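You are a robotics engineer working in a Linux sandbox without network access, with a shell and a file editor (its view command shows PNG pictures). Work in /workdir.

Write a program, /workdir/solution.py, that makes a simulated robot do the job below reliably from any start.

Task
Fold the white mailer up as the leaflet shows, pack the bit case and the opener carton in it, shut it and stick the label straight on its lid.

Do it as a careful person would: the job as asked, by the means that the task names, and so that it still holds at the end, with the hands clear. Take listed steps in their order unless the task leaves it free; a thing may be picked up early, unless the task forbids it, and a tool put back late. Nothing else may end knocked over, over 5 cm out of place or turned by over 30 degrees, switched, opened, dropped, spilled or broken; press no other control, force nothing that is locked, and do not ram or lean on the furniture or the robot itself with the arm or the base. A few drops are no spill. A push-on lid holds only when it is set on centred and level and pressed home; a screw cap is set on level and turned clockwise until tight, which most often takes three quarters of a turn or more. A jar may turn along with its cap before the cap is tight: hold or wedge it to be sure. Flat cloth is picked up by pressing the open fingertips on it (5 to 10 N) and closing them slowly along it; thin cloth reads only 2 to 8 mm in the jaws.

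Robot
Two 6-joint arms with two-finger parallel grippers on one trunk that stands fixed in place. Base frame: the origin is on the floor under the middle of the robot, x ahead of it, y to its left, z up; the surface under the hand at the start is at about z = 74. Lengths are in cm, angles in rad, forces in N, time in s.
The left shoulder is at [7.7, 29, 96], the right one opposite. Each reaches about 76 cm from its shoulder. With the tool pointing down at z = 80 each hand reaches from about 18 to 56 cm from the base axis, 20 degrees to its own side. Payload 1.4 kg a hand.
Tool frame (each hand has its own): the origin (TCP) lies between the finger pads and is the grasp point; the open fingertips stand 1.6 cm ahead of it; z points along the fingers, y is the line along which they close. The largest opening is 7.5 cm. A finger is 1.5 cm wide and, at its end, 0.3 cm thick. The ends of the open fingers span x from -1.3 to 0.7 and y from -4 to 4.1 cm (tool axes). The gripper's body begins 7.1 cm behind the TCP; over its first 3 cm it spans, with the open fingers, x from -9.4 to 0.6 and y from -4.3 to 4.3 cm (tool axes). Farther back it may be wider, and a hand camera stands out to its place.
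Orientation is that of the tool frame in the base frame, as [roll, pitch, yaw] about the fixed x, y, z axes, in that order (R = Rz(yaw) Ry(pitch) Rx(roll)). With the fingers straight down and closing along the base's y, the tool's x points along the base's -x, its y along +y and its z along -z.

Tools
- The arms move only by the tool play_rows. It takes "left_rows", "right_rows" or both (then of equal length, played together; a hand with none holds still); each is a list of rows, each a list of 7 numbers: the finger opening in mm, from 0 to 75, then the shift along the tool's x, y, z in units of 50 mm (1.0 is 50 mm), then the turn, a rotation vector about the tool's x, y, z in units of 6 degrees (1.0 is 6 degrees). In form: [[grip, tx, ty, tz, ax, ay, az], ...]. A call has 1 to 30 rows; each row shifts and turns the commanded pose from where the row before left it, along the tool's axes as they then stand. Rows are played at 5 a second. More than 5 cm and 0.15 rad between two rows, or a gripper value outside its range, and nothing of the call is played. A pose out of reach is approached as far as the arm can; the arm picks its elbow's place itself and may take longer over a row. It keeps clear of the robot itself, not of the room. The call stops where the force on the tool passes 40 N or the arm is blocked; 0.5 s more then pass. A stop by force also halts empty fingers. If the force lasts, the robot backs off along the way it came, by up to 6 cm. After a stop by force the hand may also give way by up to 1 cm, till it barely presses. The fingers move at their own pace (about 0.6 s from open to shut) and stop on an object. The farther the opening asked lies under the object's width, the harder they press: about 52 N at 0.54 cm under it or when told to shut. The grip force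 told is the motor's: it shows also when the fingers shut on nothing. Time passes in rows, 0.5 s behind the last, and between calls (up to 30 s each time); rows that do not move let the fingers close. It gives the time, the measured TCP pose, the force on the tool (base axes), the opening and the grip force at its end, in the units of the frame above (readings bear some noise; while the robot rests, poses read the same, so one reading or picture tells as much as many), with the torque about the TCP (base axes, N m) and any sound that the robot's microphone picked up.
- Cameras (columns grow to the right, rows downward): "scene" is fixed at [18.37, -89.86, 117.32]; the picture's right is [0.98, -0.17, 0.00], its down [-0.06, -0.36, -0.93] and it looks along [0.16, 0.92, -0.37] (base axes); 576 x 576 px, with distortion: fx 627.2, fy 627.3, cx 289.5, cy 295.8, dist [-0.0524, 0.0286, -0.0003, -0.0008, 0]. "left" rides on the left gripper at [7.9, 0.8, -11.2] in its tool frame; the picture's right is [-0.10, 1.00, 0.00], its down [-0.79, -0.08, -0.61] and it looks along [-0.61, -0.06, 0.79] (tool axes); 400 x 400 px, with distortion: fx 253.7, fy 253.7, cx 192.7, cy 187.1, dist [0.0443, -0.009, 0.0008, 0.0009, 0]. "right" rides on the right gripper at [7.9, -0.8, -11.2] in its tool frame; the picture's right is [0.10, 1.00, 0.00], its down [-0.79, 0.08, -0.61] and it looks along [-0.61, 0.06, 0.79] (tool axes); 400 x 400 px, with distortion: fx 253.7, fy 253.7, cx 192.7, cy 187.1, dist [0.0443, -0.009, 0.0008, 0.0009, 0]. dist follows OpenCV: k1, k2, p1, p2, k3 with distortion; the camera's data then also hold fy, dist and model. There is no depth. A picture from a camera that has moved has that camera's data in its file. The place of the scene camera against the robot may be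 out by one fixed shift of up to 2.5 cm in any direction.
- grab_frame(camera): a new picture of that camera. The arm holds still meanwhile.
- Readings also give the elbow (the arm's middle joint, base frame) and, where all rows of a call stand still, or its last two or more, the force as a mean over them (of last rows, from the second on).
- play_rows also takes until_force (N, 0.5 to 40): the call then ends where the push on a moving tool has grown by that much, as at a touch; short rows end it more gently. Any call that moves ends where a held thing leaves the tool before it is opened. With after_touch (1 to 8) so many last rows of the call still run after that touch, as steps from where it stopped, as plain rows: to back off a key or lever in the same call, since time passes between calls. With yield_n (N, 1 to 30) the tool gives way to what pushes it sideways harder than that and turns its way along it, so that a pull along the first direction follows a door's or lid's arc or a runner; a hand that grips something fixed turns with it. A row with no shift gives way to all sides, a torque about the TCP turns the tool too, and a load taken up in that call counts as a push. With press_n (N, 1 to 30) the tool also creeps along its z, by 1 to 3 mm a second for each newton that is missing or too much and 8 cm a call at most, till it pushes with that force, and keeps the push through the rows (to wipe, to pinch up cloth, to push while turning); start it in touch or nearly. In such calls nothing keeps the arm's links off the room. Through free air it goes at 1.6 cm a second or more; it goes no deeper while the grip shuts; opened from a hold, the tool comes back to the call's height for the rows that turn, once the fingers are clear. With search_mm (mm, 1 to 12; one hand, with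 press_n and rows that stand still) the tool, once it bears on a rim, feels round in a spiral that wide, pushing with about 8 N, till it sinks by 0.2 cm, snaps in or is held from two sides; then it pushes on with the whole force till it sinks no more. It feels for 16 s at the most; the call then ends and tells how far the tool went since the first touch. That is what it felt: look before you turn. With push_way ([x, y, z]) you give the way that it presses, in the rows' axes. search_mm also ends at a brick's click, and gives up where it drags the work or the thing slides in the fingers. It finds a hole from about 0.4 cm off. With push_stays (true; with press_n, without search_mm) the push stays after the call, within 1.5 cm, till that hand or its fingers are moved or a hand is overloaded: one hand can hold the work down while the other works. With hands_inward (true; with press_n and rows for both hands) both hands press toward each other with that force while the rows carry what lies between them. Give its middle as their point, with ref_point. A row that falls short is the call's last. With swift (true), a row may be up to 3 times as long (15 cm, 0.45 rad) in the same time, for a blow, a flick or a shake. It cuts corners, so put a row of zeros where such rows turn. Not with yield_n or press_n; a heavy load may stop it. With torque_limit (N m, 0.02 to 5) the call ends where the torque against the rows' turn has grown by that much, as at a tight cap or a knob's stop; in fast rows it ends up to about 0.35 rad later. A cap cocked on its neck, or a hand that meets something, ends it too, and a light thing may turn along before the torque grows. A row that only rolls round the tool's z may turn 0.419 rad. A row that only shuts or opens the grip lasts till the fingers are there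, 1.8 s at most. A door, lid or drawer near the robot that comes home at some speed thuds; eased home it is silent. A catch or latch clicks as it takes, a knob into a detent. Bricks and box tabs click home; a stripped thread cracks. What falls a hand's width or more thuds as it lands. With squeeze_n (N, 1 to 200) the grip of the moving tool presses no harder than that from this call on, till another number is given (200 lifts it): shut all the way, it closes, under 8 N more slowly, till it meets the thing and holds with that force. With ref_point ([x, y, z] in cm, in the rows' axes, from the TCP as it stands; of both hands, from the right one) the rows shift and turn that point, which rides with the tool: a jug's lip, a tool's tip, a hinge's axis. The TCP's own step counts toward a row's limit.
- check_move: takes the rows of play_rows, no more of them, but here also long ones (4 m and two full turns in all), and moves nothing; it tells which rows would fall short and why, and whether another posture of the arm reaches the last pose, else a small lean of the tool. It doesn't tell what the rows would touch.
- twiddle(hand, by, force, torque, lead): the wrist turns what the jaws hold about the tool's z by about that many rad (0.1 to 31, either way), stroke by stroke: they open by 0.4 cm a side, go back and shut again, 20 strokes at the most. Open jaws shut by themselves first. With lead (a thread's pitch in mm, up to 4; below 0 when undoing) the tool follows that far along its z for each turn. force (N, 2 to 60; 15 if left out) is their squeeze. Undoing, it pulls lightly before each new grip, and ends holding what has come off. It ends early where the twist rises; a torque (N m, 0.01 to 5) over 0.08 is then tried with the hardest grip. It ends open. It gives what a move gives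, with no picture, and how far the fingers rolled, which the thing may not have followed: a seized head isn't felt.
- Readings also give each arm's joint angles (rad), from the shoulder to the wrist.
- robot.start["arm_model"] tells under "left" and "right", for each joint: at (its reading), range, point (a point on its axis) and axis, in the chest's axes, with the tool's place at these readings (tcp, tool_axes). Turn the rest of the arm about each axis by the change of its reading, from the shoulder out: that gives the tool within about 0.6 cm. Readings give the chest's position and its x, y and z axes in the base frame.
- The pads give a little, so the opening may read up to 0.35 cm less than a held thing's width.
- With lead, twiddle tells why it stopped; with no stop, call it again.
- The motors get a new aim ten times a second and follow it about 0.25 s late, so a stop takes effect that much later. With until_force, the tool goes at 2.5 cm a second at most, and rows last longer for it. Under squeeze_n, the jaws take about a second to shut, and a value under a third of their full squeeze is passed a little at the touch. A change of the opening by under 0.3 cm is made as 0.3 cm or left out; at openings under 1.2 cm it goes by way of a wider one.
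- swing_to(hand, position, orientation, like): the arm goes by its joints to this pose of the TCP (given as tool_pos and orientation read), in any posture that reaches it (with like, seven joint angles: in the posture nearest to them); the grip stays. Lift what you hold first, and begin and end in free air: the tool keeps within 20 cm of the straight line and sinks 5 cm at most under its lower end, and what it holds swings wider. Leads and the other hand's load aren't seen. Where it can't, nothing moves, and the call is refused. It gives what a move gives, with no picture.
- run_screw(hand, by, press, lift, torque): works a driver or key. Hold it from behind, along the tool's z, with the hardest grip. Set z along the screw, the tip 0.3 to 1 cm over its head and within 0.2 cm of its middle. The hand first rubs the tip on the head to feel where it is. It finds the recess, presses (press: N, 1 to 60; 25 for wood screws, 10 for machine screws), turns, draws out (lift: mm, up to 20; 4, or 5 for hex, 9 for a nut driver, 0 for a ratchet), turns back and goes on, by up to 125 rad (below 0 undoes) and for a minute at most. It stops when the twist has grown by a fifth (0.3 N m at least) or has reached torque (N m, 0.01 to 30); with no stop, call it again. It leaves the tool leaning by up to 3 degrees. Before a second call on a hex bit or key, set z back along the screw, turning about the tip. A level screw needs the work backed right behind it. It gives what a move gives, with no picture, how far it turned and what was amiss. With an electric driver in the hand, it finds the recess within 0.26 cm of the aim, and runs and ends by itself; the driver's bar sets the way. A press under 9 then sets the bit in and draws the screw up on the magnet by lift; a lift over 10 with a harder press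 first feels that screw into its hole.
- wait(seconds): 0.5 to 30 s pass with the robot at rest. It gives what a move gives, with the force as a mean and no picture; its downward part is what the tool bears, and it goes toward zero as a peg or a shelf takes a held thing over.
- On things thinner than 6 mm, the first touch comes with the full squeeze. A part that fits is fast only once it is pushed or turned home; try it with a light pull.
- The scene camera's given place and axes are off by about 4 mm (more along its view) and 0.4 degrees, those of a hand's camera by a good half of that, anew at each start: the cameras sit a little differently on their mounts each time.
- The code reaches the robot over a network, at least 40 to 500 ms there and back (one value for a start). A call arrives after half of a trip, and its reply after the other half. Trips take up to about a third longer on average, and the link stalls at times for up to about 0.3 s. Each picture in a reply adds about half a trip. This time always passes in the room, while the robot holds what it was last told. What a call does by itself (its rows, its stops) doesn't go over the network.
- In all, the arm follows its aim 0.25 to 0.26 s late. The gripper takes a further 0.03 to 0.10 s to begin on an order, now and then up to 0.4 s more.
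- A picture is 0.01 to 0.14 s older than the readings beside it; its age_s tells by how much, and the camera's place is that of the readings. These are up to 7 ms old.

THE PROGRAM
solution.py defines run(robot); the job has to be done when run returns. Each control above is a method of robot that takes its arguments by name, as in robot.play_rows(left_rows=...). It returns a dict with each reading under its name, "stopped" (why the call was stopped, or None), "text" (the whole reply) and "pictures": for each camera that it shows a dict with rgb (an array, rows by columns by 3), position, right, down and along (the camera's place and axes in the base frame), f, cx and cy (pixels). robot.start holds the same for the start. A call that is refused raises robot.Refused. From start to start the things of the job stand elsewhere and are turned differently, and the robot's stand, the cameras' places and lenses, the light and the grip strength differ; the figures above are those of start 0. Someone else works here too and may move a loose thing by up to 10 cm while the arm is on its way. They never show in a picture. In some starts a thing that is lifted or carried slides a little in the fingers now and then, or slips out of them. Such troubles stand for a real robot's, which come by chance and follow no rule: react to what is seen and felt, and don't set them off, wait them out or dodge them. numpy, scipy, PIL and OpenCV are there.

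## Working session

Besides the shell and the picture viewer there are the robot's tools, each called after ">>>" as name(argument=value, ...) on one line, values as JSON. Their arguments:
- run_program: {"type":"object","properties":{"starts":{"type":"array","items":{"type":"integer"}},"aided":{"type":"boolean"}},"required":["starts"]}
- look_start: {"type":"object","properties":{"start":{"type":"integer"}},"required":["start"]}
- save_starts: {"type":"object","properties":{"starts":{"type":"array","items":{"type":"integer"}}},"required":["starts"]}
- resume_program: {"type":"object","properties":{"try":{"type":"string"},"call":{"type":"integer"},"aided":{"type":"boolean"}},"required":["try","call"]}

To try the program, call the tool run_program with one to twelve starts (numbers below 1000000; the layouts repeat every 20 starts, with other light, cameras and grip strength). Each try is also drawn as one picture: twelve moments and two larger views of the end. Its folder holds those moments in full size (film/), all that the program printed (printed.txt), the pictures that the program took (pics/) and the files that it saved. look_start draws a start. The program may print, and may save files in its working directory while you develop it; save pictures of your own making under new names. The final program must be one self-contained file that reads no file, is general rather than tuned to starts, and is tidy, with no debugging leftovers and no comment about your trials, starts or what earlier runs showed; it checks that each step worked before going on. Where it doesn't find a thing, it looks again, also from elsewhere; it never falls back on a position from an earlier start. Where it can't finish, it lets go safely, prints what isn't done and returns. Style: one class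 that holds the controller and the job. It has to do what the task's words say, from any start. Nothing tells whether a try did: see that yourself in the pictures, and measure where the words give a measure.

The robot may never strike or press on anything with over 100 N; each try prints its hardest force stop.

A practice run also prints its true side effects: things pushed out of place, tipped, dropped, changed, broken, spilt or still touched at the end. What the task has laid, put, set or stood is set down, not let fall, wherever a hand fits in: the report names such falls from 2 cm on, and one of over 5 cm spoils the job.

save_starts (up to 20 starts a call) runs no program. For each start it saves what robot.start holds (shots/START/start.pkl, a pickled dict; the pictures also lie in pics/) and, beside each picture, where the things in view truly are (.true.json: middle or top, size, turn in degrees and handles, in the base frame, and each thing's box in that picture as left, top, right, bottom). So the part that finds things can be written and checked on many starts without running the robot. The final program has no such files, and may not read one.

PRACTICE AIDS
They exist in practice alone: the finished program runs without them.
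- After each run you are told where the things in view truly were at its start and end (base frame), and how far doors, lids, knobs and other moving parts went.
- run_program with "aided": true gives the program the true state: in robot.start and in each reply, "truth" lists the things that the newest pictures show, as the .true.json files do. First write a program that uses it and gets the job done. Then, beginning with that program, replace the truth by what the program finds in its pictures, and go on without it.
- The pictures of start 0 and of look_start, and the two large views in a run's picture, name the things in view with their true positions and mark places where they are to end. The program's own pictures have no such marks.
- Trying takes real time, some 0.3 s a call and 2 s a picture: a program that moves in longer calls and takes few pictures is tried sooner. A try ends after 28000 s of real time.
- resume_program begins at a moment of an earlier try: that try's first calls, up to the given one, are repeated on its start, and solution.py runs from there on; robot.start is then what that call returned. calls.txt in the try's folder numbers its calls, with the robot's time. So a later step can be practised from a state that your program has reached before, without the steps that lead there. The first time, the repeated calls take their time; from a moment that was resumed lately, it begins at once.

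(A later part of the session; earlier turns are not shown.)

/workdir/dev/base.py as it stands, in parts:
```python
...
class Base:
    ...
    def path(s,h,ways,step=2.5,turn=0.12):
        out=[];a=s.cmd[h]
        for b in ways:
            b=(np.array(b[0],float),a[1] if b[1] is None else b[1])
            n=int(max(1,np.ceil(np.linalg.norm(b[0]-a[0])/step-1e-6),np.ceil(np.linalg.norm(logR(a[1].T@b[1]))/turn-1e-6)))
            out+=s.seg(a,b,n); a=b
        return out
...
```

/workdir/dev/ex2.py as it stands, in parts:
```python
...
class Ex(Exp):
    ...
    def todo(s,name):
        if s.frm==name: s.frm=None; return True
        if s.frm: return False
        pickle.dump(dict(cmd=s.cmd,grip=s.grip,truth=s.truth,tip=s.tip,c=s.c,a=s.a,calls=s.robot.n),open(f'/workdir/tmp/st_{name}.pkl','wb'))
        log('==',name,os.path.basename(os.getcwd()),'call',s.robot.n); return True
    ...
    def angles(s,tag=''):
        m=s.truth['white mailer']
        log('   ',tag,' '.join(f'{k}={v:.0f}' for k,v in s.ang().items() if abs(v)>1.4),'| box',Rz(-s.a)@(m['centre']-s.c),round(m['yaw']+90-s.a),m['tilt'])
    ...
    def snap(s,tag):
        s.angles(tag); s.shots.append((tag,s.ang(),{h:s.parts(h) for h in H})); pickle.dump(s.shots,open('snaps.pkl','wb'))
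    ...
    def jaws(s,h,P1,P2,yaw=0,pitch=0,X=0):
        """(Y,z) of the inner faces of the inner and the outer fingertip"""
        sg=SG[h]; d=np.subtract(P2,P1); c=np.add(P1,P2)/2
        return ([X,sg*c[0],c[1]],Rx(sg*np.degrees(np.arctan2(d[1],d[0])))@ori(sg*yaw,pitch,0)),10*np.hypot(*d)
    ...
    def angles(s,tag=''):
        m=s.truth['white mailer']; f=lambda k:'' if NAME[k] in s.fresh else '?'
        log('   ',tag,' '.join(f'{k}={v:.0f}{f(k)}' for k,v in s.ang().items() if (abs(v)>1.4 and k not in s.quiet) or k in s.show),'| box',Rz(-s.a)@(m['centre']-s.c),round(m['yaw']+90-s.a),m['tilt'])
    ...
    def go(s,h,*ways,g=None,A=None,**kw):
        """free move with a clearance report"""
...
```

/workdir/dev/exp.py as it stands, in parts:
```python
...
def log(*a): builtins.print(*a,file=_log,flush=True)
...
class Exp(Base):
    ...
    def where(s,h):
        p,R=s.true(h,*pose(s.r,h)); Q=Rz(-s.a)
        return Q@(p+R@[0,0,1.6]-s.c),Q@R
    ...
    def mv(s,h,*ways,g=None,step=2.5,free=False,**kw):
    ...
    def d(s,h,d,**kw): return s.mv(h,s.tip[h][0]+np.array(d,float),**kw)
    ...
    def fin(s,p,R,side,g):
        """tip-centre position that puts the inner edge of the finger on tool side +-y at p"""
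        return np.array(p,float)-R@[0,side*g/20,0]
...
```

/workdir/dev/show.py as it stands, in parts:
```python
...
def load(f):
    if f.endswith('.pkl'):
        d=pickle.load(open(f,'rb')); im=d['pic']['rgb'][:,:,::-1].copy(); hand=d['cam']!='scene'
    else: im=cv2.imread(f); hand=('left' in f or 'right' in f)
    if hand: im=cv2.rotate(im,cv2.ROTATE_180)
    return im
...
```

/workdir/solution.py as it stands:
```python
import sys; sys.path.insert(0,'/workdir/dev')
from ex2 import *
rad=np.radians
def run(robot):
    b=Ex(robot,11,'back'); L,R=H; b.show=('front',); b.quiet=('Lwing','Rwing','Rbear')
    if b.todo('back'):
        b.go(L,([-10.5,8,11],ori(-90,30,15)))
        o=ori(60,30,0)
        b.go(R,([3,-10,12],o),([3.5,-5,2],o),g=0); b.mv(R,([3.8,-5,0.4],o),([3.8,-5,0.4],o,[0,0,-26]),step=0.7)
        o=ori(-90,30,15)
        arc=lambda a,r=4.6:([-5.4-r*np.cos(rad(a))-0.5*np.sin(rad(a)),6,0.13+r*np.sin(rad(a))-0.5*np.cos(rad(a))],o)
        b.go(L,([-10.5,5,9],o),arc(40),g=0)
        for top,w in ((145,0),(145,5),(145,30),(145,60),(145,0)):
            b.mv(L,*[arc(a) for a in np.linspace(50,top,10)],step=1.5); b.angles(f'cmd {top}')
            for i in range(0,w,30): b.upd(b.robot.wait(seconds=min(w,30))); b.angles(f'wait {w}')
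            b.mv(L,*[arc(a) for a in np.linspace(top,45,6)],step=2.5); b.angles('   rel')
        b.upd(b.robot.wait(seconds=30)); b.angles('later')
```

View /workdir/start0/pics/000_scene.png

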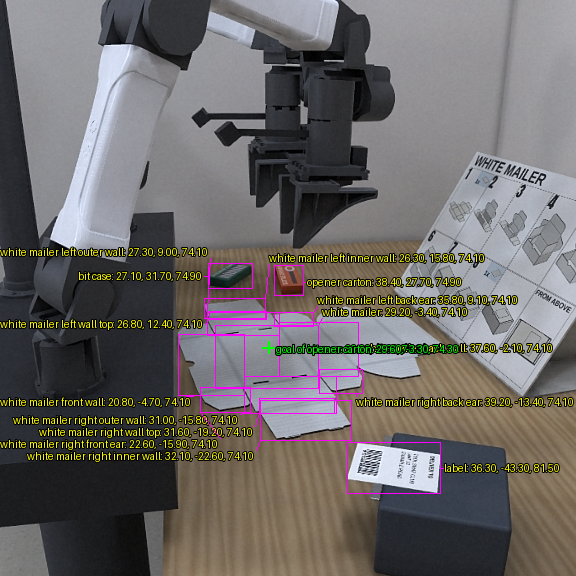

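```bash
cd /workdir; cat dev/bm.py dev/hm.py dev/plan.py dev/lay.py; cat last.sh sheet.sh crop.sh; cat dev/snaps.py
```

```text
from hm import *
def sym(p): return p+[(x,-y) for x,y in p[::-1]]
PAN={'base':(None,None,None,sym([(-5.4,9.33),(5.4,9.33)])),
 'front':('base',(-5.4,0),(0,1),sym([(-11.6,9.0),(-5.4,9.0)])),
 'back':('base',(5.4,0),(0,-1),sym([(5.4,9.0),(11.72,9.0)])),
 'lid':('back',(11.72,0),(0,-1),sym([(11.72,8.15),(22.15,8.15)])),
 'tuck':('lid',(22.15,0),(0,-1),sym([(22.15,7.75),(25.6,7.75),(26.7,7.45),(27.55,6.6),(27.85,5.5)]))}
for n,s in (('L',1),('R',-1)):
    m=lambda p:[(x,s*y) for x,y in p]
    PAN[n+'fear']=('front',(0,s*9.0),(s,0),m([(-11.45,9),(-11.35,11.3),(-9.95,13.75),(-6.1,13.75),(-5.75,13.4),(-5.75,9)]))
    PAN[n+'bear']=('back',(0,s*9.0),(s,0),m([(11.55,9),(11.4,11.4),(9.95,13.75),(6.1,13.75),(5.75,13.4),(5.75,9)]))
    PAN[n+'wing']=('lid',(0,s*8.15),(s,0),m([(12.05,8.15),(12.05,9.0),(12.35,9.9),(13.1,11.0),(14.4,12.2),(16.5,13.5),(19.6,13.5),(21.55,8.15)]))
    PAN[n+'outer']=('base',(0,s*9.33),(s,0),m([(-5.55,9.33),(-5.55,15.65),(5.55,15.65),(5.55,9.33)]))
    PAN[n+'top']=(n+'outer',(0,s*15.65),(s,0),m([(-5.2,15.65),(-5.2,16.32),(5.2,16.32),(5.2,15.65)]))
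    PAN[n+'inner']=(n+'top',(0,s*16.32),(s,0),m([(-5.2,16.32),(-4.85,22.25),(4.85,22.25),(5.2,16.32)]))
NAME={'front':'front wall','back':'back wall','lid':'lid','tuck':'tuck flap'}
for n,w in (('L','left '),('R','right ')):
    NAME.update({n+'fear':w+'front ear',n+'bear':w+'back ear',n+'wing':w+'lid wing',n+'outer':w+'outer wall',n+'top':w+'wall top',n+'inner':w+'inner wall'})
def frames(A):
    F={}
    for n,(par,o,ax,_) in PAN.items():
        if par is None: F[n]=(np.eye(3),np.zeros(3)); continue
        Q=axrot(np.array([*ax,0.]),np.radians(A.get(n,0))); o=np.array([*o,0.13]); R,t=F[par]
        F[n]=(R@Q,R@(o-Q@o)+t)
    return F
def pt(A,n,p):
    R,t=frames(A)[n]; return R@np.array(p,float)+t
def panels(A):
    F=frames(A)
    return {n:np.array([(x,y,z) for x,y in PAN[n][3] for z in (0,0.26)])@F[n][0].T+F[n][1] for n in PAN}
def _dense(poly):
    P=np.array(poly,float);out=[]
    for a,b in zip(P,np.roll(P,-1,0)):
        k=int(np.linalg.norm(b-a)/0.3)+1; out+=[a+(b-a)*i/k for i in range(k)]
    g=np.mgrid[-12:28:0.4,-23:23:0.4].reshape(2,-1).T
    out+=[q for q in g if cv2.pointPolygonTest(P.astype(np.float32),(float(q[0]),float(q[1])),False)>0]
    return np.c_[out,np.full(len(out),0.13)]
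DENSE={n:_dense(PAN[n][3]) for n in PAN}
PN=['tip','mid','fin','tip','mid','fin','body','j6','stalk','cam','j5','brk','j4','fore']
def clear(parts,A,lim=0.6):
    F=frames(A); out={}
    E=[ConvexHull(a).equations for a in parts]
    for n in PAN:
        P=DENSE[n]@F[n][0].T+F[n][1]
        d=[((P@e[:,:3].T+e[:,3]).max(1)).min()-0.13 for e in E]; i=int(np.argmin(d))
        if d[i]<lim: out[n]=(PN[i],round(d[i],1))
    return out
def hh(p1,p2):
    best=(9,)
    for A,B,sw in ((p1,p2,0),(p2,p1,1)):
        for i,a in enumerate(A):
            e=ConvexHull(a).equations
            for j,b in enumerate(B):
                P=np.concatenate([b*(1-t)+np.roll(b,k,0)*t for t in (0,.33,.66) for k in (1,2,4,len(b)//2)])
                d=(P@e[:,:3].T+e[:,3]).max(1).min()
                if d<best[0]: best=(round(d,1),)+((PN[j],PN[i]) if sw else (PN[i],PN[j]))
    return best
def render(objs,views=((-90,0),(180,0),(180,90),(140,30)),k=8,size=440,centre=(2,0,9)):
    """objs: (points,colour); view: azimuth of the eye, elevation"""
    ims=[]
    for az,el in views:
        e=Rz(az)@Ry(-el)@EX; r=Rz(az)@EY; u=np.cross(e,r)
        im=np.full((size,size,3),255,np.uint8); zb=np.full((size,size),-1e9)
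        for P,col in objs:
            Q=np.c_[size/2+(P-centre)@r*k,size/2-(P-centre)@u*k,(P-centre)@e*k]; Hh=ConvexHull(Q)
            for tri,eq in zip(Hh.simplices,Hh.equations):
                if eq[2]<1e-3: continue
                m=np.zeros((size,size),np.uint8); cv2.fillConvexPoly(m,np.round(Q[tri,:2]*8).astype(np.int32),1,shift=3)
                y,x=np.nonzero(m); z=np.clip(-(eq[0]*x+eq[1]*y+eq[3])/eq[2],Q[tri,2].min(),Q[tri,2].max()); w=z>zb[y,x]
                zb[y[w],x[w]]=z[w]; im[y[w],x[w]]=np.array(col)*(0.45+0.55*abs(eq[:3]@[-.35,-.45,.82]))
        ims.append(im)
    return np.hstack(ims)
import numpy as np,cv2
from vis import *
from scipy.spatial import ConvexHull
def boxp(x,y,z): return np.array([[a,b,c] for a in x for b in y for c in z],float)
def cyl(c,r,ax,l0,l1,n=12):
    a=np.eye(3)[ax];u=np.eye(3)[(ax+1)%3];v=np.eye(3)[(ax+2)%3]
    return np.array([np.array(c)+a*l+r*(u*np.cos(t)+v*np.sin(t)) for l in (l0,l1) for t in np.arange(n)*2*np.pi/n])
def hand(h,p,R,g=7.5):
    """convex parts in the base frame; p is the TCP"""
    s=SG[h]; parts=[]
    for k in (1,-1):
        y=g/2
        parts.append([(x,k*(y+t),z) for x,z,T in [(0.6,1.6,.3),(-0.6,1.6,.3),(0.6,-0.7,.5),(-2.4,-0.7,.5)] for t in (0,T)])
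        parts.append([(x,k*(y+t),z) for x,z,T in [(0.6,-0.7,.5),(-2.4,-0.7,.5),(0.6,-5.5,2),(-4.6,-3.3,.6),(-4.6,-5.5,2)] for t in (0,T)])
        parts.append([(x,k*(y+t),z) for x,z,T in [(-4.6,-3.3,.6),(-9.4,-5.5,.6),(0.6,-5.5,2),(0.6,-7.1,2),(-9.4,-7.1,2)] for t in (0,T)])
    parts.append(boxp((-9.0,0.4),(-4.3,4.3),(-7.1,-9.3)))
    parts.append(cyl((-4.4,0,0),2.9,2,-9.3,-18.6))
    parts.append(boxp((-1.5,7.0),(s*0.8-.4,s*0.8+.4),(-11.0,-12.2)))
    parts.append(boxp((6.9,9.5),(s*0.8-1.1,s*0.8+1.1),(-10.4,-13.0)))
    out=[np.array(a,float)@R.T+p for a in parts]
    q,_=aik(h,p,R); _,_,P,A=afk(h,q,True)
    R4=np.c_[A[4]*s,A[3],np.cross(A[4]*s,A[3])]; W=P[4]
    out.append(cyl((0,0,0),2.9,0,3.3,8.3)@R4.T+W)
    out.append(boxp((-3.5,5),(-2.5,2.5),(1,6))@R4.T+W)
    out.append(cyl((0,0,7.4),3.2,1,-3.5,3.5)@R4.T+W)
    d=P[3]-P[2]; d/=np.linalg.norm(d); F=np.c_[d,A[3],np.cross(d,A[3])]
    out.append(boxp((0,25),(-3,3),(-2.5,3.5))@F.T+P[2])
    return out
def wire(im,P,parts,col,k=1):
    for a in parts:
        uv=proj(P,a)*k+(k-1)/2
        cv2.polylines(im,[cv2.convexHull(uv.astype(np.int32))],True,col,1)
if __name__=='__main__':
    import pickle
    from base import pose
    ims=[]
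    for s in (0,2,13):
        st=pickle.load(open(f'/workdir/shots/{s}/start.pkl','rb')); P=st['pictures']['scene']; k=3
        im=cv2.resize((255*(P['rgb'][:,:,::-1]/255.)**0.6).astype(np.uint8),None,fx=k,fy=k,interpolation=cv2.INTER_CUBIC)
        p,R=pose(st,'right'); wire(im,P,hand('right',p,R),(0,255,0),k)
        c=(proj(P,p+[0,0,12])*k).astype(int); im=cv2.copyMakeBorder(im,500,500,500,500,0)
        ims.append(im[c[1]+50:c[1]+950,c[0]+180:c[0]+820])
    cv2.imwrite('/workdir/tmp/a.png',np.hstack(ims))
from bm import *
from base import ori
import itertools,functools
np.set_printoptions(suppress=True,precision=1,linewidth=200)
def surf(a,d=1.2):
    Hh=ConvexHull(a); out=[]
    for t in Hh.simplices:
        A,B,C=a[t]; n=int(max(np.linalg.norm(B-A),np.linalg.norm(C-A),np.linalg.norm(C-B))/d)+1
        out+=[A+(B-A)*i/n+(C-A)*j/n for i in range(n+1) for j in range(n+1-i)]
    out=np.array(out); _,k=np.unique(np.round(out/d*1.3),axis=0,return_index=True)
    return np.vstack([a,out[k]])
def eqs(a): return np.unique(ConvexHull(a).equations.round(4),axis=0)
@functools.lru_cache(None)
def local(h,g):
    R=DOWN; p=np.array([30,20.*SG[h],85]); P=hand(h,p,R,g/10); q=aik(h,p,R)[0]; Fr=fr(h,q,p,R)
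    L=[(a-Fr[k][1])@Fr[k][0] for a,k in zip(P,KK)]
    return [eqs(a) for a in L],[surf(a) for a in L]
KK=[0]*10+[1,1,1,2]
def fr(h,q,p,R):
    _,_,P,A=afk(h,q,True); s=SG[h]
    d=P[3]-P[2]; d/=np.linalg.norm(d)
    return [(R,p),(np.c_[A[4]*s,A[3],np.cross(A[4]*s,A[3])],P[4]),(np.c_[d,A[3],np.cross(d,A[3])],P[2])]
class Hand:
    def __init__(s,h,tip,o,g,box):
        Q=Rz(box[2]); s.c=np.array([box[0],box[1],74.]); s.Q=Q; R=Q@o; p=s.c+Q@np.array(tip,float)-R@[0,0,1.6]
        s.q,s.m=aik(h,p,R); s.E,s.S=local(h,g); s.F=[(Q.T@a,Q.T@(b-s.c)) for a,b in fr(h,s.q,p,R)]
        s.P=[a@s.F[k][0].T+s.F[k][1] for a,k in zip(s.S,KK)]
    def dist(s,X,skip=()):
        Y=[(X-t)@R for R,t in s.F]
        return min(((Y[k]@e[:,:3].T+e[:,3]).max(1).min(),PN[i]) for i,(e,k) in enumerate(zip(s.E,KK)) if i not in skip)
    def world(s,feeder=None):
        B=np.vstack([s.P[i] for i in range(6,14)]); W=np.vstack(s.P[:13])@s.Q.T+s.c
        out=[(np.maximum(16-0+0*W[:,0],0).max()*0+np.maximum(W[:,0]-16,W[:,2]-86.5).min()+0.8,'plate'),(B[:,2].min(),'table')]
        A=np.vstack(s.P)
        if feeder is not None: out.append((np.maximum(np.maximum(A[:,1]-feeder[1],feeder[0]-A[:,0]),A[:,2]-7.5).min(),'feeder'))
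        return min(out)
def cloud(A,skip=()):
    F=frames(A); return np.vstack([DENSE[n][::2]@F[n][0].T+F[n][1] for n in PAN if n not in skip])
BOXES=[(35,-9,0),(35,4,0)]
def rate(h,cases,o,g=0,boxes=BOXES,feeder=None,cap=9):
    """cases: (tip,A,touched panels,other hand (h,tip,o,g) or None)"""
    out=[]
    for box in boxes:
        for tip,A,touch,oth in cases:
            a=Hand(h,tip,o,g,box); out.append((a.m*10,'reach'))
            if a.m<0: return out[-1]
            out.append(a.world(feeder))
            if out[-1][0]<cap-9: return out[-1]
            key=(tuple(A.items()),touch)
            if key not in CL: CL[key]=(cloud(A,touch),cloud(A,[n for n in PAN if n not in touch]) if touch else None)
            X,T=CL[key]; d=a.dist(X[X[:,2]>0.3]) if (X[:,2]>0.3).any() else (9,''); out.append((d[0]-0.13,'box-'+d[1]))
            if T is not None: d=a.dist(T,(0,1,3,4)); out.append((d[0]+0.5,'own-'+d[1]))
            if oth:
                k=(oth[0],tuple(oth[1]),oth[2].tobytes(),oth[3],box)
                if k not in CL: CL[k]=np.vstack(Hand(*oth,box).P)
                d=a.dist(CL[k]); out.append((d[0]-1,'hand-'+d[1]))
    return min(out)
CL={}
def search(h,cases,Y=range(-150,151,30),P=range(-30,46,15),Rr=range(-60,61,15),n=6,**kw):
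    res=[]
    for y,p,r in itertools.product(Y,P,Rr):
        res.append((*rate(h,cases,ori(y,p,r),**kw),(y,p,r)))
    res.sort(key=lambda t:-t[0])
    print('  '.join(f'{t[2]} {t[0]:.1f} {t[1]};' for t in res[:n])); return res
def draw(items,f='/workdir/tmp/a.png',box=(35,-3,0)):
    rows=[]
    for A,hs in items:
        ob=[(p,(235,235,235)) for p in panels(A).values()]
        for h,tip,o,g in hs:
            Q=Rz(box[2]); c=np.array([box[0],box[1],74.]); R=Q@o
            ob+=[((a-c)@Q,(80,160,255) if h=='left' else (255,170,90)) for a in hand(h,c+Q@np.array(tip,float)-R@[0,0,1.6],R,g/10)]
        rows.append(render(ob,k=6,size=340))
    cv2.imwrite(f,np.vstack(rows))
L,R='left','right'
import sys; sys.path.insert(0,'/workdir/dev')
from flat import *
import pickle,json,glob
def truth(s):
    T={}
    for c in ('scene','left','right'):
        d=json.load(open(f'/workdir/shots/{s}/pics/000_{c}.true.json'))
        for t in (d if isinstance(d,list) else d.get('things',d)): T[t['name']]=t
    return T
def rect(t):
    a,b=t['size'][:2]; return np.array([[a,b,0],[a,-b,0],[-a,-b,0],[-a,b,0]])/2@Rz(t['yaw']).T+t['centre']
if __name__=='__main__':
  ims=[]
  for s in range(20):
    T=truth(s); m=T['white mailer']; c=np.array([*m['centre'][:2],74]); a=(m['yaw']+180)%180-90
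    im=np.full((260,380,3),255,np.uint8); k=3.2
    px=lambda P:np.c_[190-P[:,1]*k,260-P[:,0]*k].astype(np.int32)
    cv2.polylines(im,[px(np.c_[POLY,np.zeros(len(POLY))]@Rz(a).T+c)],True,(0,0,0))
    txt=[]
    for n,col in (('bit case',(0,150,0)),('opener carton',(0,100,255)),('label',(255,0,0))):
        if n in T:
            cv2.polylines(im,[px(rect(T[n]))],True,col); txt.append((n[:3],((T[n]['centre']-c)@Rz(a))[:2].round(),round(T[n]['yaw']-a)))
    if 'label' in T:
        l=T['label']; f=dict(size=[12,11.8],yaw=l['yaw'],centre=np.array(l['centre'])+Rz(l['yaw'])@[0,4.3,0]); cv2.polylines(im,[px(rect(f))],True,(80,80,80))
    cv2.line(im,(0,int(260-14*k)),(380,int(260-14*k)),(0,0,255)); cv2.line(im,(0,int(260-38*k)),(380,int(260-38*k)),(200,200,255)); cv2.line(im,(190,0),(190,260),(200,200,255))
    cv2.putText(im,f'{s} x{c[0]:.0f} y{c[1]:.0f} a{a:.0f}',(3,14),0,0.5,(0,0,0),1); cv2.rectangle(im,(0,0),(379,259),(0,0,0)); ims.append(im); print(s,c[:2],a,*txt)
  cv2.imwrite('/workdir/tmp/a.png',np.vstack([np.hstack(ims[i:i+5]) for i in range(0,20,5)]))
#!/bin/bash
ls -d /workdir/runs/* | sort | tail -1
#!/bin/bash
# sheet.sh [snap indices]
cd /workdir; d=$(./last.sh); python3 dev/show.py 5 360 1.3 $d/p*.pkl
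if [ $# -gt 0 ]; then python3 dev/snaps.py $d "$@" | sed 's/np.float64//g'; python3 -c "
import cv2,numpy as np
a=cv2.imread('tmp/a.png');b=cv2.imread('tmp/b.png');w=max(a.shape[1],b.shape[1])
cv2.imwrite('tmp/a.png',np.vstack([cv2.copyMakeBorder(i,0,0,0,w-i.shape[1],0) for i in (a,b)]))"; fi
#!/bin/bash
# crop.sh y0 y1 x0 x1 zoom cols
cd /workdir; python3 - <<EOT
import pickle,glob,cv2,numpy as np
ims=[cv2.resize(cv2.rotate(pickle.load(open(f,'rb'))['pic']['rgb'][:,:,::-1].copy(),cv2.ROTATE_180)[$1:$2,$3:$4],None,fx=$5,fy=$5,interpolation=cv2.INTER_CUBIC) for f in sorted(glob.glob('$(./last.sh)/p[0-9]*.pkl'))]
ims=[(255*(i/255.)**0.65).astype(np.uint8) for i in ims]
while len(ims)%$6: ims.append(0*ims[0])
cv2.imwrite('tmp/a.png',np.vstack([np.hstack(ims[i:i+$6]) for i in range(0,len(ims),$6)]))
EOT
import sys,pickle; sys.path.insert(0,'/workdir/dev')
from bm import *
S=pickle.load(open(sys.argv[1]+'/snaps.pkl','rb')); sel=[int(a) for a in sys.argv[2:]] or range(len(S))
rows=[]
for i in sel:
    tag,A,Hn=S[i]
    print(i,tag,{h:clear(p,A) for h,p in Hn.items()},hh(Hn['left'],Hn['right']))
    im=render([(p,(235,235,235)) for p in panels(A).values()]+[(p,(80,160,255)) for p in Hn['left']]+[(p,(255,170,90)) for p in Hn['right']],k=6.5,size=360)
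    cv2.putText(im,f'{i} {tag}',(3,14),0,0.5,(0,0,0),1); rows.append(im)
cv2.imwrite('/workdir/tmp/b.png',np.vstack(rows))
```

```bash
cd /workdir; ls runs | tail -40 | tr '\n' ' '; ls tmp; python3 - <<'E'
import pickle,numpy as np
L=pickle.load(open('tmp/lay.pkl','rb'))
for i,l in enumerate(L): print(i,l)
E
```

```text
002_start0 003_start0 004_start0 004_start11 004_start3 005_start0 006_start0 007_start0 008_start11 009_start11 010_start11 011_start11 012_start11 013_start0 014_start11 015_start11 016_start11 017_start11 018_start11 019_start11 020_start11 021_start11 022_start11 023_start11 024_start11 025_start11 026_start11 027_start11 028_start11 029_start11 030_start11 031_start11 032_start11 033_start11 034_start11 035_start11 036_start11 037_start11 038_start11 a.png
b.png
cal.pkl
k.py
lay.pkl
models.pkl
note
p1.py
q.py
sc0.png
sc1.png
sc2.png
sc3.png
st_back.pkl
st_back2.pkl
st_ears.pkl
st_end.pkl
st_front.pkl
st_lid.pkl
st_roll.pkl
st_rside.pkl
st_scoop.pkl
st_side.pkl
st_tip.pkl
st_wing.pkl
0 (29.2, -3.4, 9.0)
1 (26.0, -4.1, -25.0)
2 (30.3, -7.4, 5.0)
3 (36.9, -8.0, -8.0)
4 (34.7, 0.9, -15.0)
5 (28.5, -4.8, 1.0)
6 (41.3, 2.1, -9.0)
7 (35.2, -14.4, -4.0)
8 (32.5, -19.2, -7.0)
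9 (33.1, -10.9, 18.0)
10 (27.8, -0.1, -3.0)
11 (37.8, 2.7, 3.0)
12 (38.8, 7.4, 24.0)
13 (29.1, -16.5, -1.0)
14 (27.5, -1.0, -26.0)
15 (42.8, -1.0, 9.0)
16 (28.6, -7.8, -14.0)
17 (31.2, -1.3, -10.0)
18 (32.4, -14.1, -4.0)
19 (40.9, -11.5, 31.0)
```

```bash
cd /workdir; cat tmp/note; ls runs/035_start11 runs/035_start11/film; cat dev/flat.py dev/vis.py dev/cal6.py; python3 dev/lay.py
```

```text
runs/035_start11:
calls.pkl
calls.txt
film
film.png
log.txt
p01_right.pkl
p02_right.pkl
p03_left.pkl
p04_left.pkl
p05_right.pkl
p06_scene.pkl
pics
printed.txt
snaps.pkl
solution.py

runs/035_start11/film:
00_138s.png
01_146s.png
02_146s.png
03_155s.png
04_155s.png
05_164s.png
06_164s.png
07_174s.png
08_174s.png
09_179s.png
10_179s.png
11_179s.png
import numpy as np,cv2
from vis import *
from scipy.optimize import least_squares
from scipy.ndimage import map_coordinates
TH=0.26
OUT=[(-11.6,0),(-11.6,9.0),(-11.45,9.05),(-11.35,11.3),(-9.95,13.75),(-6.1,13.75),(-5.75,13.4),(-5.55,13.4),(-5.55,15.5),(-5.2,15.6),(-4.85,22.25),
(4.85,22.25),(5.2,15.6),(5.55,15.5),(5.55,13.4),(5.75,13.4),(6.1,13.75),(9.95,13.75),(11.4,11.4),(11.55,9.0),(12.05,9.0),(12.35,9.9),(13.1,11.0),(14.4,12.2),(16.5,13.5),(19.6,13.5),(21.55,8.25),(22.2,8.25),(22.2,7.75),(25.6,7.75),(26.7,7.45),(27.55,6.6),(27.85,5.5),(27.85,0)]
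POLY=np.array(OUT+[(x,-y) for x,y in OUT[::-1]])
def samples(poly,step=0.5,minl=1.0):
    P=[];N=[];I=[]
    for i,(a,b) in enumerate(zip(poly[:-1],poly[1:])):
        L=np.linalg.norm(b-a)
        if L<minl: continue
        t=(b-a)/L;n=np.array([-t[1],t[0]]);k=max(1,int((L-0.3)/step))
        for u in (np.arange(k)+.5)/k:
            p=a+t*(0.15+(L-0.3)*u)
            if p[0]<-11 and abs(p[1])<1.4: continue
            P.append(p);N.append(n);I.append(i)
    return np.array(P),np.array(N),np.array(I)
def classes(rgb):
    f=cv2.GaussianBlur(rgb.astype(np.float32),(0,0),0.8)+2
    ch=np.log(f[...,2]/f[...,0]); v=f.mean(2)
    lit=v>45
    w=np.percentile(ch[lit],12)
    wood=(ch<w+0.22)&lit
    w=np.median(ch[wood]); vw=np.median(v[wood])
    wood=(np.abs(ch-w)<0.2)&(v>0.4*vw)
    card=(ch>w+0.3)&(v>0.85*vw)
    return ch,v,wood,card,w,vw
def coarse(P,c,a,span=7,turn=10):
    ch,v,wood,card,w,vw=classes(P['rgb'])
    Q=dict(P,rgb=card.astype(np.float32)-wood)
    s=3
    o=ortho(Q,c,a,(-16-span,32+span),(-27-span,27+span),s=s)
    best=None
    for d in np.arange(-turn,turn+.1,2):
        T=np.zeros((48*s,54*s),np.uint8); p=POLY@Rz(d)[:2,:2].T
        cv2.fillPoly(T,[np.round(np.c_[27-p[:,1],32-p[:,0]]*s*8).astype(np.int32)],1,shift=3)
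        T=T.astype(np.float32)*2-cv2.dilate(T,np.ones((4*s+1,4*s+1),np.uint8))
        m=cv2.matchTemplate(o,T,cv2.TM_CCORR); i,j=np.unravel_index(m.argmax(),m.shape)
        if best is None or m[i,j]>best[0]: best=(m[i,j],span-i/s,span-j/s,d)
    return c+Rz(a)@[best[1],best[2],0],a+best[3]
def edges(P,cl,W,Wn,R,t,rg):
    ch,v,wood,card,w,vw=cl
    img=P['rgb'][...,1].astype(np.float32)*0.5+P['rgb'][...,2]*0.5
    Wt=np.cross(Wn,[0,0,1.])
    uv=proj(P,W,R,t); tt=proj(P,W+0.05*Wt,R,t)-uv; tt/=np.linalg.norm(tt,axis=1)[:,None]; n=tt[:,::-1]*[1,-1]; n*=np.sign(((proj(P,W+0.05*Wn,R,t)-uv)*n).sum(1))[:,None]
    d=np.arange(-rg-4,rg+4.01,0.25); S=uv[:,None]+d[None,:,None]*n[:,None]
    g=lambda im,o=0: map_coordinates(im.astype(np.float32),[S[...,1]+o*tt[:,1:],S[...,0]+o*tt[:,:1]],order=1,cval=np.nan)
    val=(g(img,-1)+g(img)+g(img,1))/3
    gr=val[:,12:-20]-val[:,20:-12]
    good=(g(card)[:,:-32]>0.5)&(g(ch)[:,32:]<w+0.3)&(g(v)[:,32:]>0.3*vw)
    gr=np.nan_to_num(np.where(good,gr,0))
    k=gr.argmax(1); ok=(gr.max(1)>12)&(k>0)&(k<gr.shape[1]-1)&(((W-t)@R)[:,2]>3)&np.isfinite(val).all(1)
    k=np.clip(k,1,gr.shape[1]-2); r=np.arange(len(k))
    den=gr[r,k-1]-2*gr[r,k]+gr[r,k+1]
    off=d[16:-16][k]+0.25*np.clip(0.5*(gr[r,k-1]-gr[r,k+1])/np.minimum(den,-1e-3),-.5,.5)
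    return uv+off[:,None]*n,n,ok
def fit(P,c,a,ranges=(12,8,4,3,2,2),poly=POLY):
    pts,nrm,I=samples(poly)
    c1,a1=coarse(P,c,a)
    R=Rz(a-a1)@camR(P); t=c+Rz(a-a1)@(np.array(P['position'])-c1)
    cl=classes(P['rgb'])
    W=np.c_[pts,np.full(len(pts),TH)]@Rz(a).T+c; Wn=np.c_[nrm,np.zeros(len(pts))]@Rz(a).T
    for rg in ranges:
        e,n,ok=edges(P,cl,W,Wn,R,t,rg)
        def res(x): return ((proj(P,W[ok],rv(x[3:])@R,t+x[:3])-e[ok])*n[ok]).sum(1)
        s=least_squares(lambda x:np.r_[res(x),x[:3]*0.1,x[3:]*2],np.zeros(6),loss='cauchy',f_scale=max(0.4,rg/4))
        R=rv(s.x[3:])@R;t=t+s.x[:3]
    return dict(R=R,t=t,ok=ok,r=res(np.zeros(6)),e=e,n=n,pts=pts,nrm=nrm,I=I)
import numpy as np,cv2
from kin import *
def camK(P): return np.array([[P['f'],0,P['cx']],[0,P.get('fy',P['f']),P['cy']],[0,0,1.]])
def camR(P):
    u,_,v=np.linalg.svd(np.array([P['right'],P['down'],P['along']]).T); return u@v
def proj(P,X,R=None,t=None):
    R=camR(P) if R is None else R; t=np.array(P['position']) if t is None else t
    Y=(np.asarray(X,float)-t)@R
    x,y=Y[...,0]/Y[...,2],Y[...,1]/Y[...,2]; r2=x*x+y*y
    k1,k2,p1,p2,k3=P.get('dist',[0]*5); d=1+k1*r2+k2*r2*r2+k3*r2**3
    return np.stack([P['f']*(x*d+2*p1*x*y+p2*(r2+2*x*x))+P['cx'],P.get('fy',P['f'])*(y*d+p1*(r2+2*y*y)+2*p2*x*y)+P['cy']],-1)
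def ray(P,uv,R=None):
    R=camR(P) if R is None else R
    n=cv2.undistortPoints(np.asarray(uv,float).reshape(-1,1,2),camK(P),np.array(P.get('dist',[0.]*5),float)).reshape(-1,2)
    return np.c_[n,np.ones(len(n))]@R.T
def ortho(P,c,a,xr,yr,z=0.25,s=20,R=None,t=None):
    xs=np.arange(xr[1],xr[0],-1/s); ys=np.arange(yr[1],yr[0],-1/s)
    X,Y=np.meshgrid(xs,ys,indexing='ij')
    W=np.stack([X,Y,np.full_like(X,z)],-1)@Rz(a).T+c
    uv=proj(P,W,R,t).astype(np.float32)
    return cv2.remap(P['rgb'],uv[...,0],uv[...,1],cv2.INTER_CUBIC)
import sys; sys.path.insert(0,'/workdir/dev')
from cal3 import *
M={}
for s in (0,3,11):
  for h in ('left','right'):
    S=[o for o in D if o['s']==s and o['h']==h]
    def model(x,o):
        p,R=afk(h,o['q']+x[:6]+x[12:18]*o['g']); c=np.array([35,0,74.]); Q=rv(x[21:24])
        return Q@(p-c)+c+x[18:21],Q@R
    def res(x):
        r=[]
        for o in S:
            p,R=model(x,o); Rc=R@rv(x[9:12])@o['mR']; t=p+R@(o['mt']+x[6:9])
            r.append(((proj(o['P'],o['W'],Rc,t)-o['e'][o['ok']])*o['n'][o['ok']]).sum(1)[::2])
        return np.r_[np.concatenate(r),x[:6]*100,x[6:9]*25,x[9:12]*1000,x[12:18]*300,x[18:21]*3,x[21:]*300]
    x=least_squares(res,np.zeros(24),loss='soft_l1',f_scale=5).x; M[s,h]=x; print(s,h,np.degrees(x[:6]),x[6:9],x[18:21])
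pickle.dump(M,open('/workdir/tmp/models.pkl','wb'))
0 [29.2 -3.4] 9.0 ('bit', array([ 3., 35.]), 47) ('ope', array([14., 29.]), 78) ('lab', array([  1., -41.]), -124)
1 [26.  -4.1] -25.0 ('bit', array([-10.,  38.]), 164) ('ope', array([ 3., 36.]), 111) ('lab', array([ 27., -27.]), -49)
2 [30.3 -7.4] 5.0 ('bit', array([ 6., 37.]), -10) ('ope', array([23., 29.]), 136) ('lab', array([ 11., -37.]), -73)
3 [36.9 -8. ] -8.0 ('bit', array([-5., 42.]), 3) ('ope', array([ 9., 49.]), 38) ('lab', array([ 16., -23.]), -61)
4 [34.7  0.9] -15.0 ('bit', array([-13.,  44.]), 105) ('ope', array([-1., 48.]), 117) ('lab', array([ 19., -28.]), -46)
5 [28.5 -4.8] 1.0 ('bit', array([ 3., 38.]), 8) ('ope', array([14., 31.]), 64) ('lab', array([ 10., -25.]), -104)
6 [41.3  2.1] -9.0 ('bit', array([-1., 38.]), 19) ('ope', array([13., 44.]), -14) ('lab', array([ 16., -28.]), -77)
7 [ 35.2 -14.4] -4.0 ('bit', array([-1., 38.]), -98) ('ope', array([11., 28.]), 129) ('lab', array([ 13., -31.]), -101)
8 [ 32.5 -19.2] -7.0 ('bit', array([-10.,  44.]), 108) ('ope', array([ 7., 37.]), -167) ('lab', array([  7., -24.]), -90)
9 [ 33.1 -10.9] 18.0 ('bit', array([12., 29.]), 144) ('ope', array([26., 37.]), 65) ('lab', array([ -3., -37.]), -73)
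10 [27.8 -0.1] -3.0 ('bit', array([ 6., 37.]), 30) ('ope', array([12., 26.]), -174) ('lab', array([ 11., -41.]), -72)
11 [37.8  2.7] 3.0 ('bit', array([ 1., 32.]), -167) ('ope', array([18., 32.]), -178) ('lab', array([ 11., -34.]), -77)
12 [38.8  7.4] 24.0 ('bit', array([17., 26.]), -129) ('ope', array([29., 25.]), 19) ('lab', array([ -4., -34.]), -133)
13 [ 29.1 -16.5] -1.0 ('bit', array([-1., 35.]), -9) ('ope', array([16., 31.]), 14) ('lab', array([ 13., -35.]), -69)
14 [27.5 -1. ] -26.0 ('bit', array([-17.,  37.]), 163) ('ope', array([ 2., 33.]), 104) ('lab', array([ 25., -19.]), -74)
15 [42.8 -1. ] 9.0 ('bit', array([ 6., 36.]), -97) ('ope', array([17., 28.]), 112) ('lab', array([ -1., -40.]), -68)
16 [28.6 -7.8] -14.0 ('bit', array([-3., 31.]), 159) ('ope', array([ 7., 43.]), 68) ('lab', array([ 20., -34.]), -64)
17 [31.2 -1.3] -10.0 ('bit', array([-9., 29.]), -7) ('ope', array([ 7., 31.]), -167) ('lab', array([ 19., -31.]), -113)
18 [ 32.4 -14.1] -4.0 ('bit', array([-5., 41.]), -116) ('ope', array([ 8., 42.]), -141) ('lab', array([  7., -28.]), -70)
19 [ 40.9 -11.5] 31.0 ('bit', array([26., 35.]), -17) ('ope', array([28., 24.]), -200) ('lab', array([ -8., -31.]), -96)
```

View /workdir/tmp/a.png

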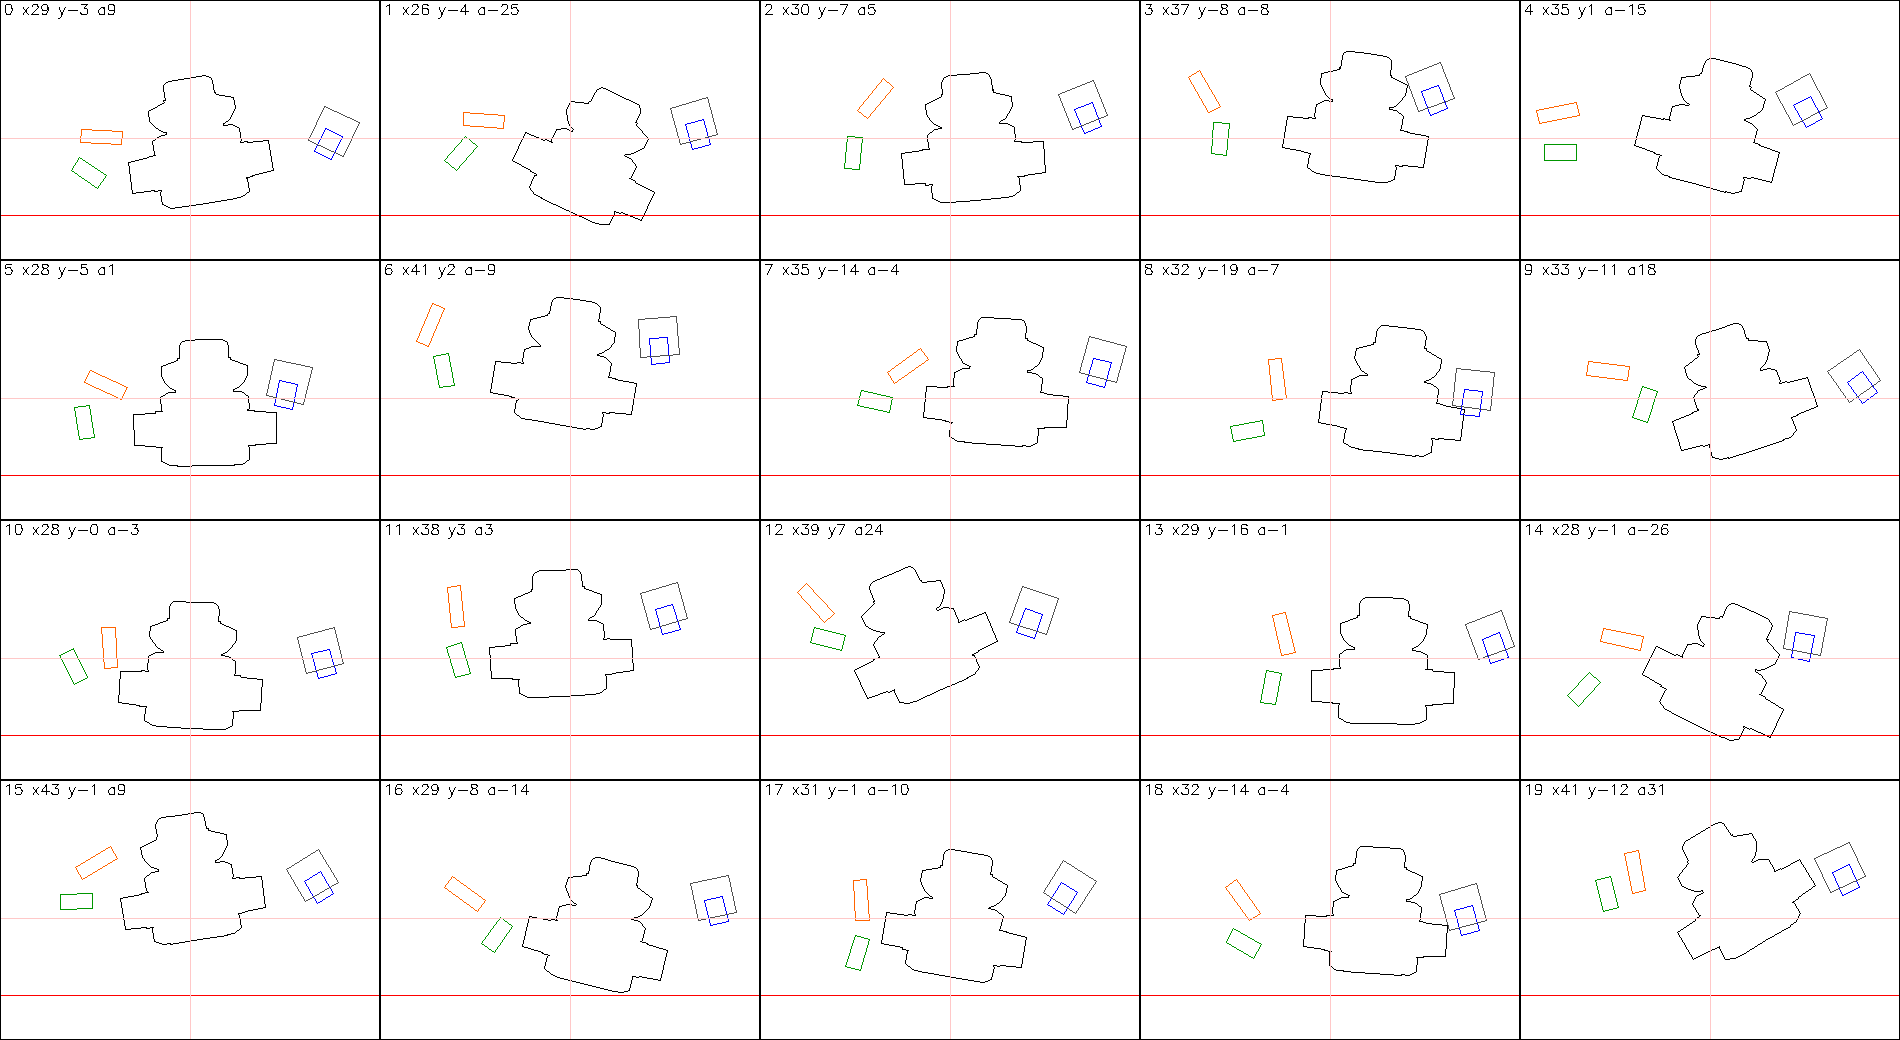

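```bash
cd /workdir; cat runs/034_start11/solution.py; echo ------; cat runs/035_start11/solution.py; echo; cat runs/035_start11/log.txt | cut -c1-200
```

```text
import sys; sys.path.insert(0,'/workdir/dev')
from ex2 import *
rad=np.radians
def run(robot):
    b=Ex(robot,11,'side'); L,R=H; b.show=('Ltop','Linner','Louter'); b.quiet=('Lwing','Rwing','Rbear')
    if b.todo('ears'):
        o=ori(90,30,0)
        b.go(R,([-2,-20,14],None),([-1,-12,14],ori(60,20,0)),([0,-3,7],o),([0,-3,2],o),g=60); b.mv(R,([0,-3,0.4],o),([0,-3,0.4],o,[0,0,-26]),step=0.7); b.angles('held')
        b.ear2(L,1,ori(60,-30,-25),via=[([11,21,10],ori(30,-10,-40))])
        b.ear2(L,-1,ori(75,-30,0),via=[([-2,18,12],ori(70,-30,-10))]); b.pic('scene')
    if b.todo('side'):
        g=75; X=-1.5
        def F(y,z,pitch=0,roll=6):
            o=ori(0,pitch,roll); return b.fin([X,y,z],o,-1,g)+[0,0.3,0],o
        b.go(L,(F(22.9,8)),F(22.9,4),F(22.9,1.2),g=g)
        b.mv(L,F(22.9,-0.7),step=0.5); z=b.where(L)[0][2]-F(0,0)[0][2]+0.12; log('z',z)
        b.mv(L,F(22.9,z),F(20.8,z),step=0.5)
        b.mv(L,*[F(20.8-0.08*d*d-0.1*d,z+d) for d in (0.15,0.3,0.5,0.8,1.2,2,3,3.8)],step=1.2); b.snap('lifted')
        b.mv(L,F(18.5,4.5),F(17.8,5.1),F(17.0,5.6),step=1); b.snap('more')
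        b.mv(L,F(19,5.2),F(21,4),F(23.5,2.5),step=1.2); b.pic('scene'); b.snap('rel')
    if b.todo('scoop'):
        X=-1.5; g=0
        def F(y,z,pitch=0,roll=-25):
            o=ori(0,pitch,roll); return b.fin([X,y,z],o,-1,g)+[0,0.3,0],o
        b.go(L,F(24,4),F(23.5,1.5),g=0)
        b.mv(L,F(23.3,0.2),F(21.3,0.2),F(20,1),F(19,2.5),F(17.8,4.5,5),F(15.8,6.5,12),step=1.2); b.snap('a')
        b.mv(L,F(13,8.5,18),step=1.2); b.snap('b')
        g=65; b.mv(L,F(12,9,18,-20),g=g,step=1.2)
        b.mv(L,F(10,9.7,22,-15),F(7.5,9.7,25,-20),step=1.2); b.snap('c')
        b.mv(L,F(5.3,8.6,25,-22),F(4.0,7.0,25,-22),step=1.2); b.snap('d'); b.pic('scene'); b.pic(L); b.pic(R)
    b.todo('roll')
------
import sys; sys.path.insert(0,'/workdir/dev')
from ex2 import *
rad=np.radians
def run(robot):
    b=Ex(robot,11,'roll'); L,R=H; b.show=('Ltop','Linner','Louter'); b.quiet=('Lwing','Rwing','Rbear')
    if b.todo('roll'):
        for P1,P2 in (((4.0,5.8),(9.8,4.3)),((4.6,4.2),(9.7,3.5)),((5.8,2.8),(9.6,2.6)),((7.3,2.2),(9.5,2.2)),((8.0,2.2),(9.4,2.2))):
            w,g=b.jaws(L,P1,P2,pitch=25,X=-1); b.mv(L,w,g=g,step=0.5); b.snap('r')
        b.pic(R)
        b.d(L,[0,0,0],g=0); b.snap('shut'); log(b.r['text'][-300:]); b.pic(R); b.pic(L)
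        b.d(L,[0,0,0],g=35); b.snap('open'); b.d(L,[0,0,8]);  b.snap('up'); b.pic(L); b.pic(R); b.pic('scene')
    b.todo('rside')

[166.5] left tip [-0.89  6.68  5.16] err [ 0.11 -0.22  0.11] [-1. -0. -0.] F [-2.  2.  2.] 6.0
    r front=58 back=52 Lfear=102 Lbear=100 Louter=96 Ltop=17 Linner=80 | box [0.  0.  0.1] 0 0
[167.8] left tip [-0.78  6.81  4.12] err [ 0.22 -0.34  0.27] [-1. -0. -0.] F [-2.  3.  6.] 5.11
    r front=58 back=52 Lfear=92 Lbear=92 Louter=91 Ltop=15 Linner=103 | box [0.  0.  0.1] 0 0
[169.7] left tip [-0.91  7.45  3.43] err [ 0.09 -0.25  0.73] [-1.  0.  0.] F [-6.  8. 26.] 4.21
    r front=58 back=53 Lfear=89 Lbear=89 Louter=89 Ltop=17 Linner=110 | box [0.  0.  0.1] 0 0
[171.1] left cmd [31.    8.11 77.85] err [ 0.43 -0.81  1.55] rot [-2.5 -0.4  0.5] F [-6.6, 6.7, 16.3] open 4.05 ['stopped in row 2 (left hand): the force on the tool passed its limit at 42 N (the read
[171.1] left tip [-0.68  7.48  3.73] err [0. 0. 0.] [0. 0. 0.] F [-6.  7. 16.] 4.05
    r front=58 back=54 Lfear=89 Lbear=89 Louter=89 Ltop=18 Linner=111 | box [ 0.1  -0.01  0.1 ] 0 0
[172.7] left cmd [30.97  8.41 77.84] err [ 0.44 -0.95  1.56] rot [-2.5 -0.7  0.6] F [-5.2, 5.4, 16.8] open 3.84 ['stopped in row 4 (left hand): the force on the tool passed its limit at 47 N (the read
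[172.7] left tip [-0.68  7.64  3.74] err [0. 0. 0.] [0. 0. 0.] F [-5.  6. 17.] 3.84
    r front=58 back=54 Lfear=89 Lbear=89 Louter=89 Ltop=20 Linner=112 | box [ 0.1  -0.01  0.1 ] 0 0
[173.9] left tip [-0.69  7.71  3.73] err [-0.01  0.06 -0.01] [0. 0. 0.] F [-4.  5. 16.] 3.63
    shut front=58 back=55 Lfear=89 Lbear=89 Louter=89 Ltop=21 Linner=112 | box [ 0.1  -0.01  0.1 ] 0 0
angles: [0.656, 0.555, 0.0, 2.091, 0.175, 1.133, -0.913]
right_elbow: [18.62, -20.29, 118.4]
left joints allow a turn about the tool's z of: [3.142, -1.222]
chest position: [-0.02, 0.01, 96.0]
chest axes: [[1.0, 0.0, 0.0003], [0.0, 1.0, 0.0], [-0.0003, 0.0, 1.0]]
stops so far: 2, the hardest at 47 N
[176.8] left tip [-0.52  7.64  3.96] err [ 0.15 -0.01  0.22] [ 0. -0.  1.] F [-2.  2.  2.] 3.66
    open front=58 back=56 Lfear=89 Lbear=89 Louter=89 Ltop=21 Linner=112 | box [ 0.1  -0.01  0.1 ] 0 0
[178.1] left cmd [31.48  7.54 87.5 ] err [-0.26  0.19 -3.69] rot [0.8 0.3 0.1] F [0.4, 1.5, -1.7] open 3.52 ['stopped in row 3 (left hand): the held thing left the tool; the commanded pose is now the 
[178.1] left tip [-0.89  7.92  8.08] err [0. 0. 0.] [0. 0. 0.] F [ 1.  1. -2.] 3.52
    up front=58 back=56 Lfear=76 Lbear=76 Louter=68 Ltop=12 Linner=85 | box [-0.04 -0.4   0.1 ] 1 0
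== rside 035_start11 call 91
```

```bash
cd /workdir; cat > solution.py <<'E'
import sys; sys.path.insert(0,'/workdir/dev')
from ex2 import *
rad=np.radians
def run(robot):
    b=Ex(robot,11); L,R=H; b.show=('Ltop','Linner','Louter'); b.lenient=True
    o=ori(90,30,0)
    b.go(R,([0,-10,14],ori(45,20,0)),([0,-3,7],o),([0,-3,2],o),g=60); b.mv(R,([0,-3,0.4],o),([0,-3,0.4],o,[0,0,-26]),step=0.7); b.angles('held')
    g=75; X=-1.5
    def F(y,z,pitch=0,roll=6):
        o=ori(0,pitch,roll); return b.fin([X,y,z],o,-1,g)+[0,0.3,0],o
    b.go(L,(F(22.9,8)),F(22.9,4),F(22.9,1.2),g=g)
    b.mv(L,F(22.9,-0.7),step=0.5); z=b.where(L)[0][2]-F(0,0)[0][2]+0.12; log('z',z)
    b.mv(L,F(22.9,z),F(20.8,z),step=0.5)
    b.mv(L,*[F(20.8-0.08*d*d-0.1*d,z+d) for d in (0.15,0.3,0.5,0.8,1.2,2,3,3.8)],step=1.2); b.snap('lifted')
    b.mv(L,F(18.5,4.5),F(17.8,5.1),F(17.0,5.6),step=1); b.snap('more')
    b.mv(L,F(19,5.2),F(21,4),F(23.5,2.5),step=1.2); b.snap('rel')
    g=0
    def F(y,z,pitch=0,roll=-25):
        o=ori(0,pitch,roll); return b.fin([X,y,z],o,-1,g)+[0,0.3,0],o
    b.go(L,F(24,4),F(23.5,1.5),g=0)
    b.mv(L,F(23.3,0.2),F(21.3,0.2),F(20,1),F(19,2.5),F(17.8,4.5,5),F(15.8,6.5,12),step=1.2); b.snap('a')
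    b.mv(L,F(13,8.5,18),step=1.2); b.snap('b')
    g=65; b.mv(L,F(12,9,18,-20),g=g,step=1.2)
    b.mv(L,F(10,9.7,22,-15),F(7.5,9.7,25,-20),step=1.2); b.snap('c')
    b.mv(L,F(5.3,8.6,25,-22),F(4.0,7.0,25,-22),step=1.2); b.snap('d')
    b.todo('noear')
    for P1,P2 in (((4.0,5.8),(9.8,4.3)),((4.6,4.2),(9.7,3.5)),((5.8,2.8),(9.6,2.6)),((7.3,2.2),(9.5,2.2)),((8.0,2.2),(9.4,2.2))):
        w,g=b.jaws(L,P1,P2,pitch=25,X=-1); b.mv(L,w,g=g,step=0.5); b.snap('r')
    b.pic(R)
    b.d(L,[0,0,0],g=0); b.snap('shut'); log(b.r['text'][-300:]); b.pic(R); b.pic(L)
    b.d(L,[0,0,0],g=35); b.snap('open'); b.d(L,[0,0,8]);  b.snap('up'); b.pic(L); b.pic(R); b.pic('scene')
E
```

```text
(no output)
```

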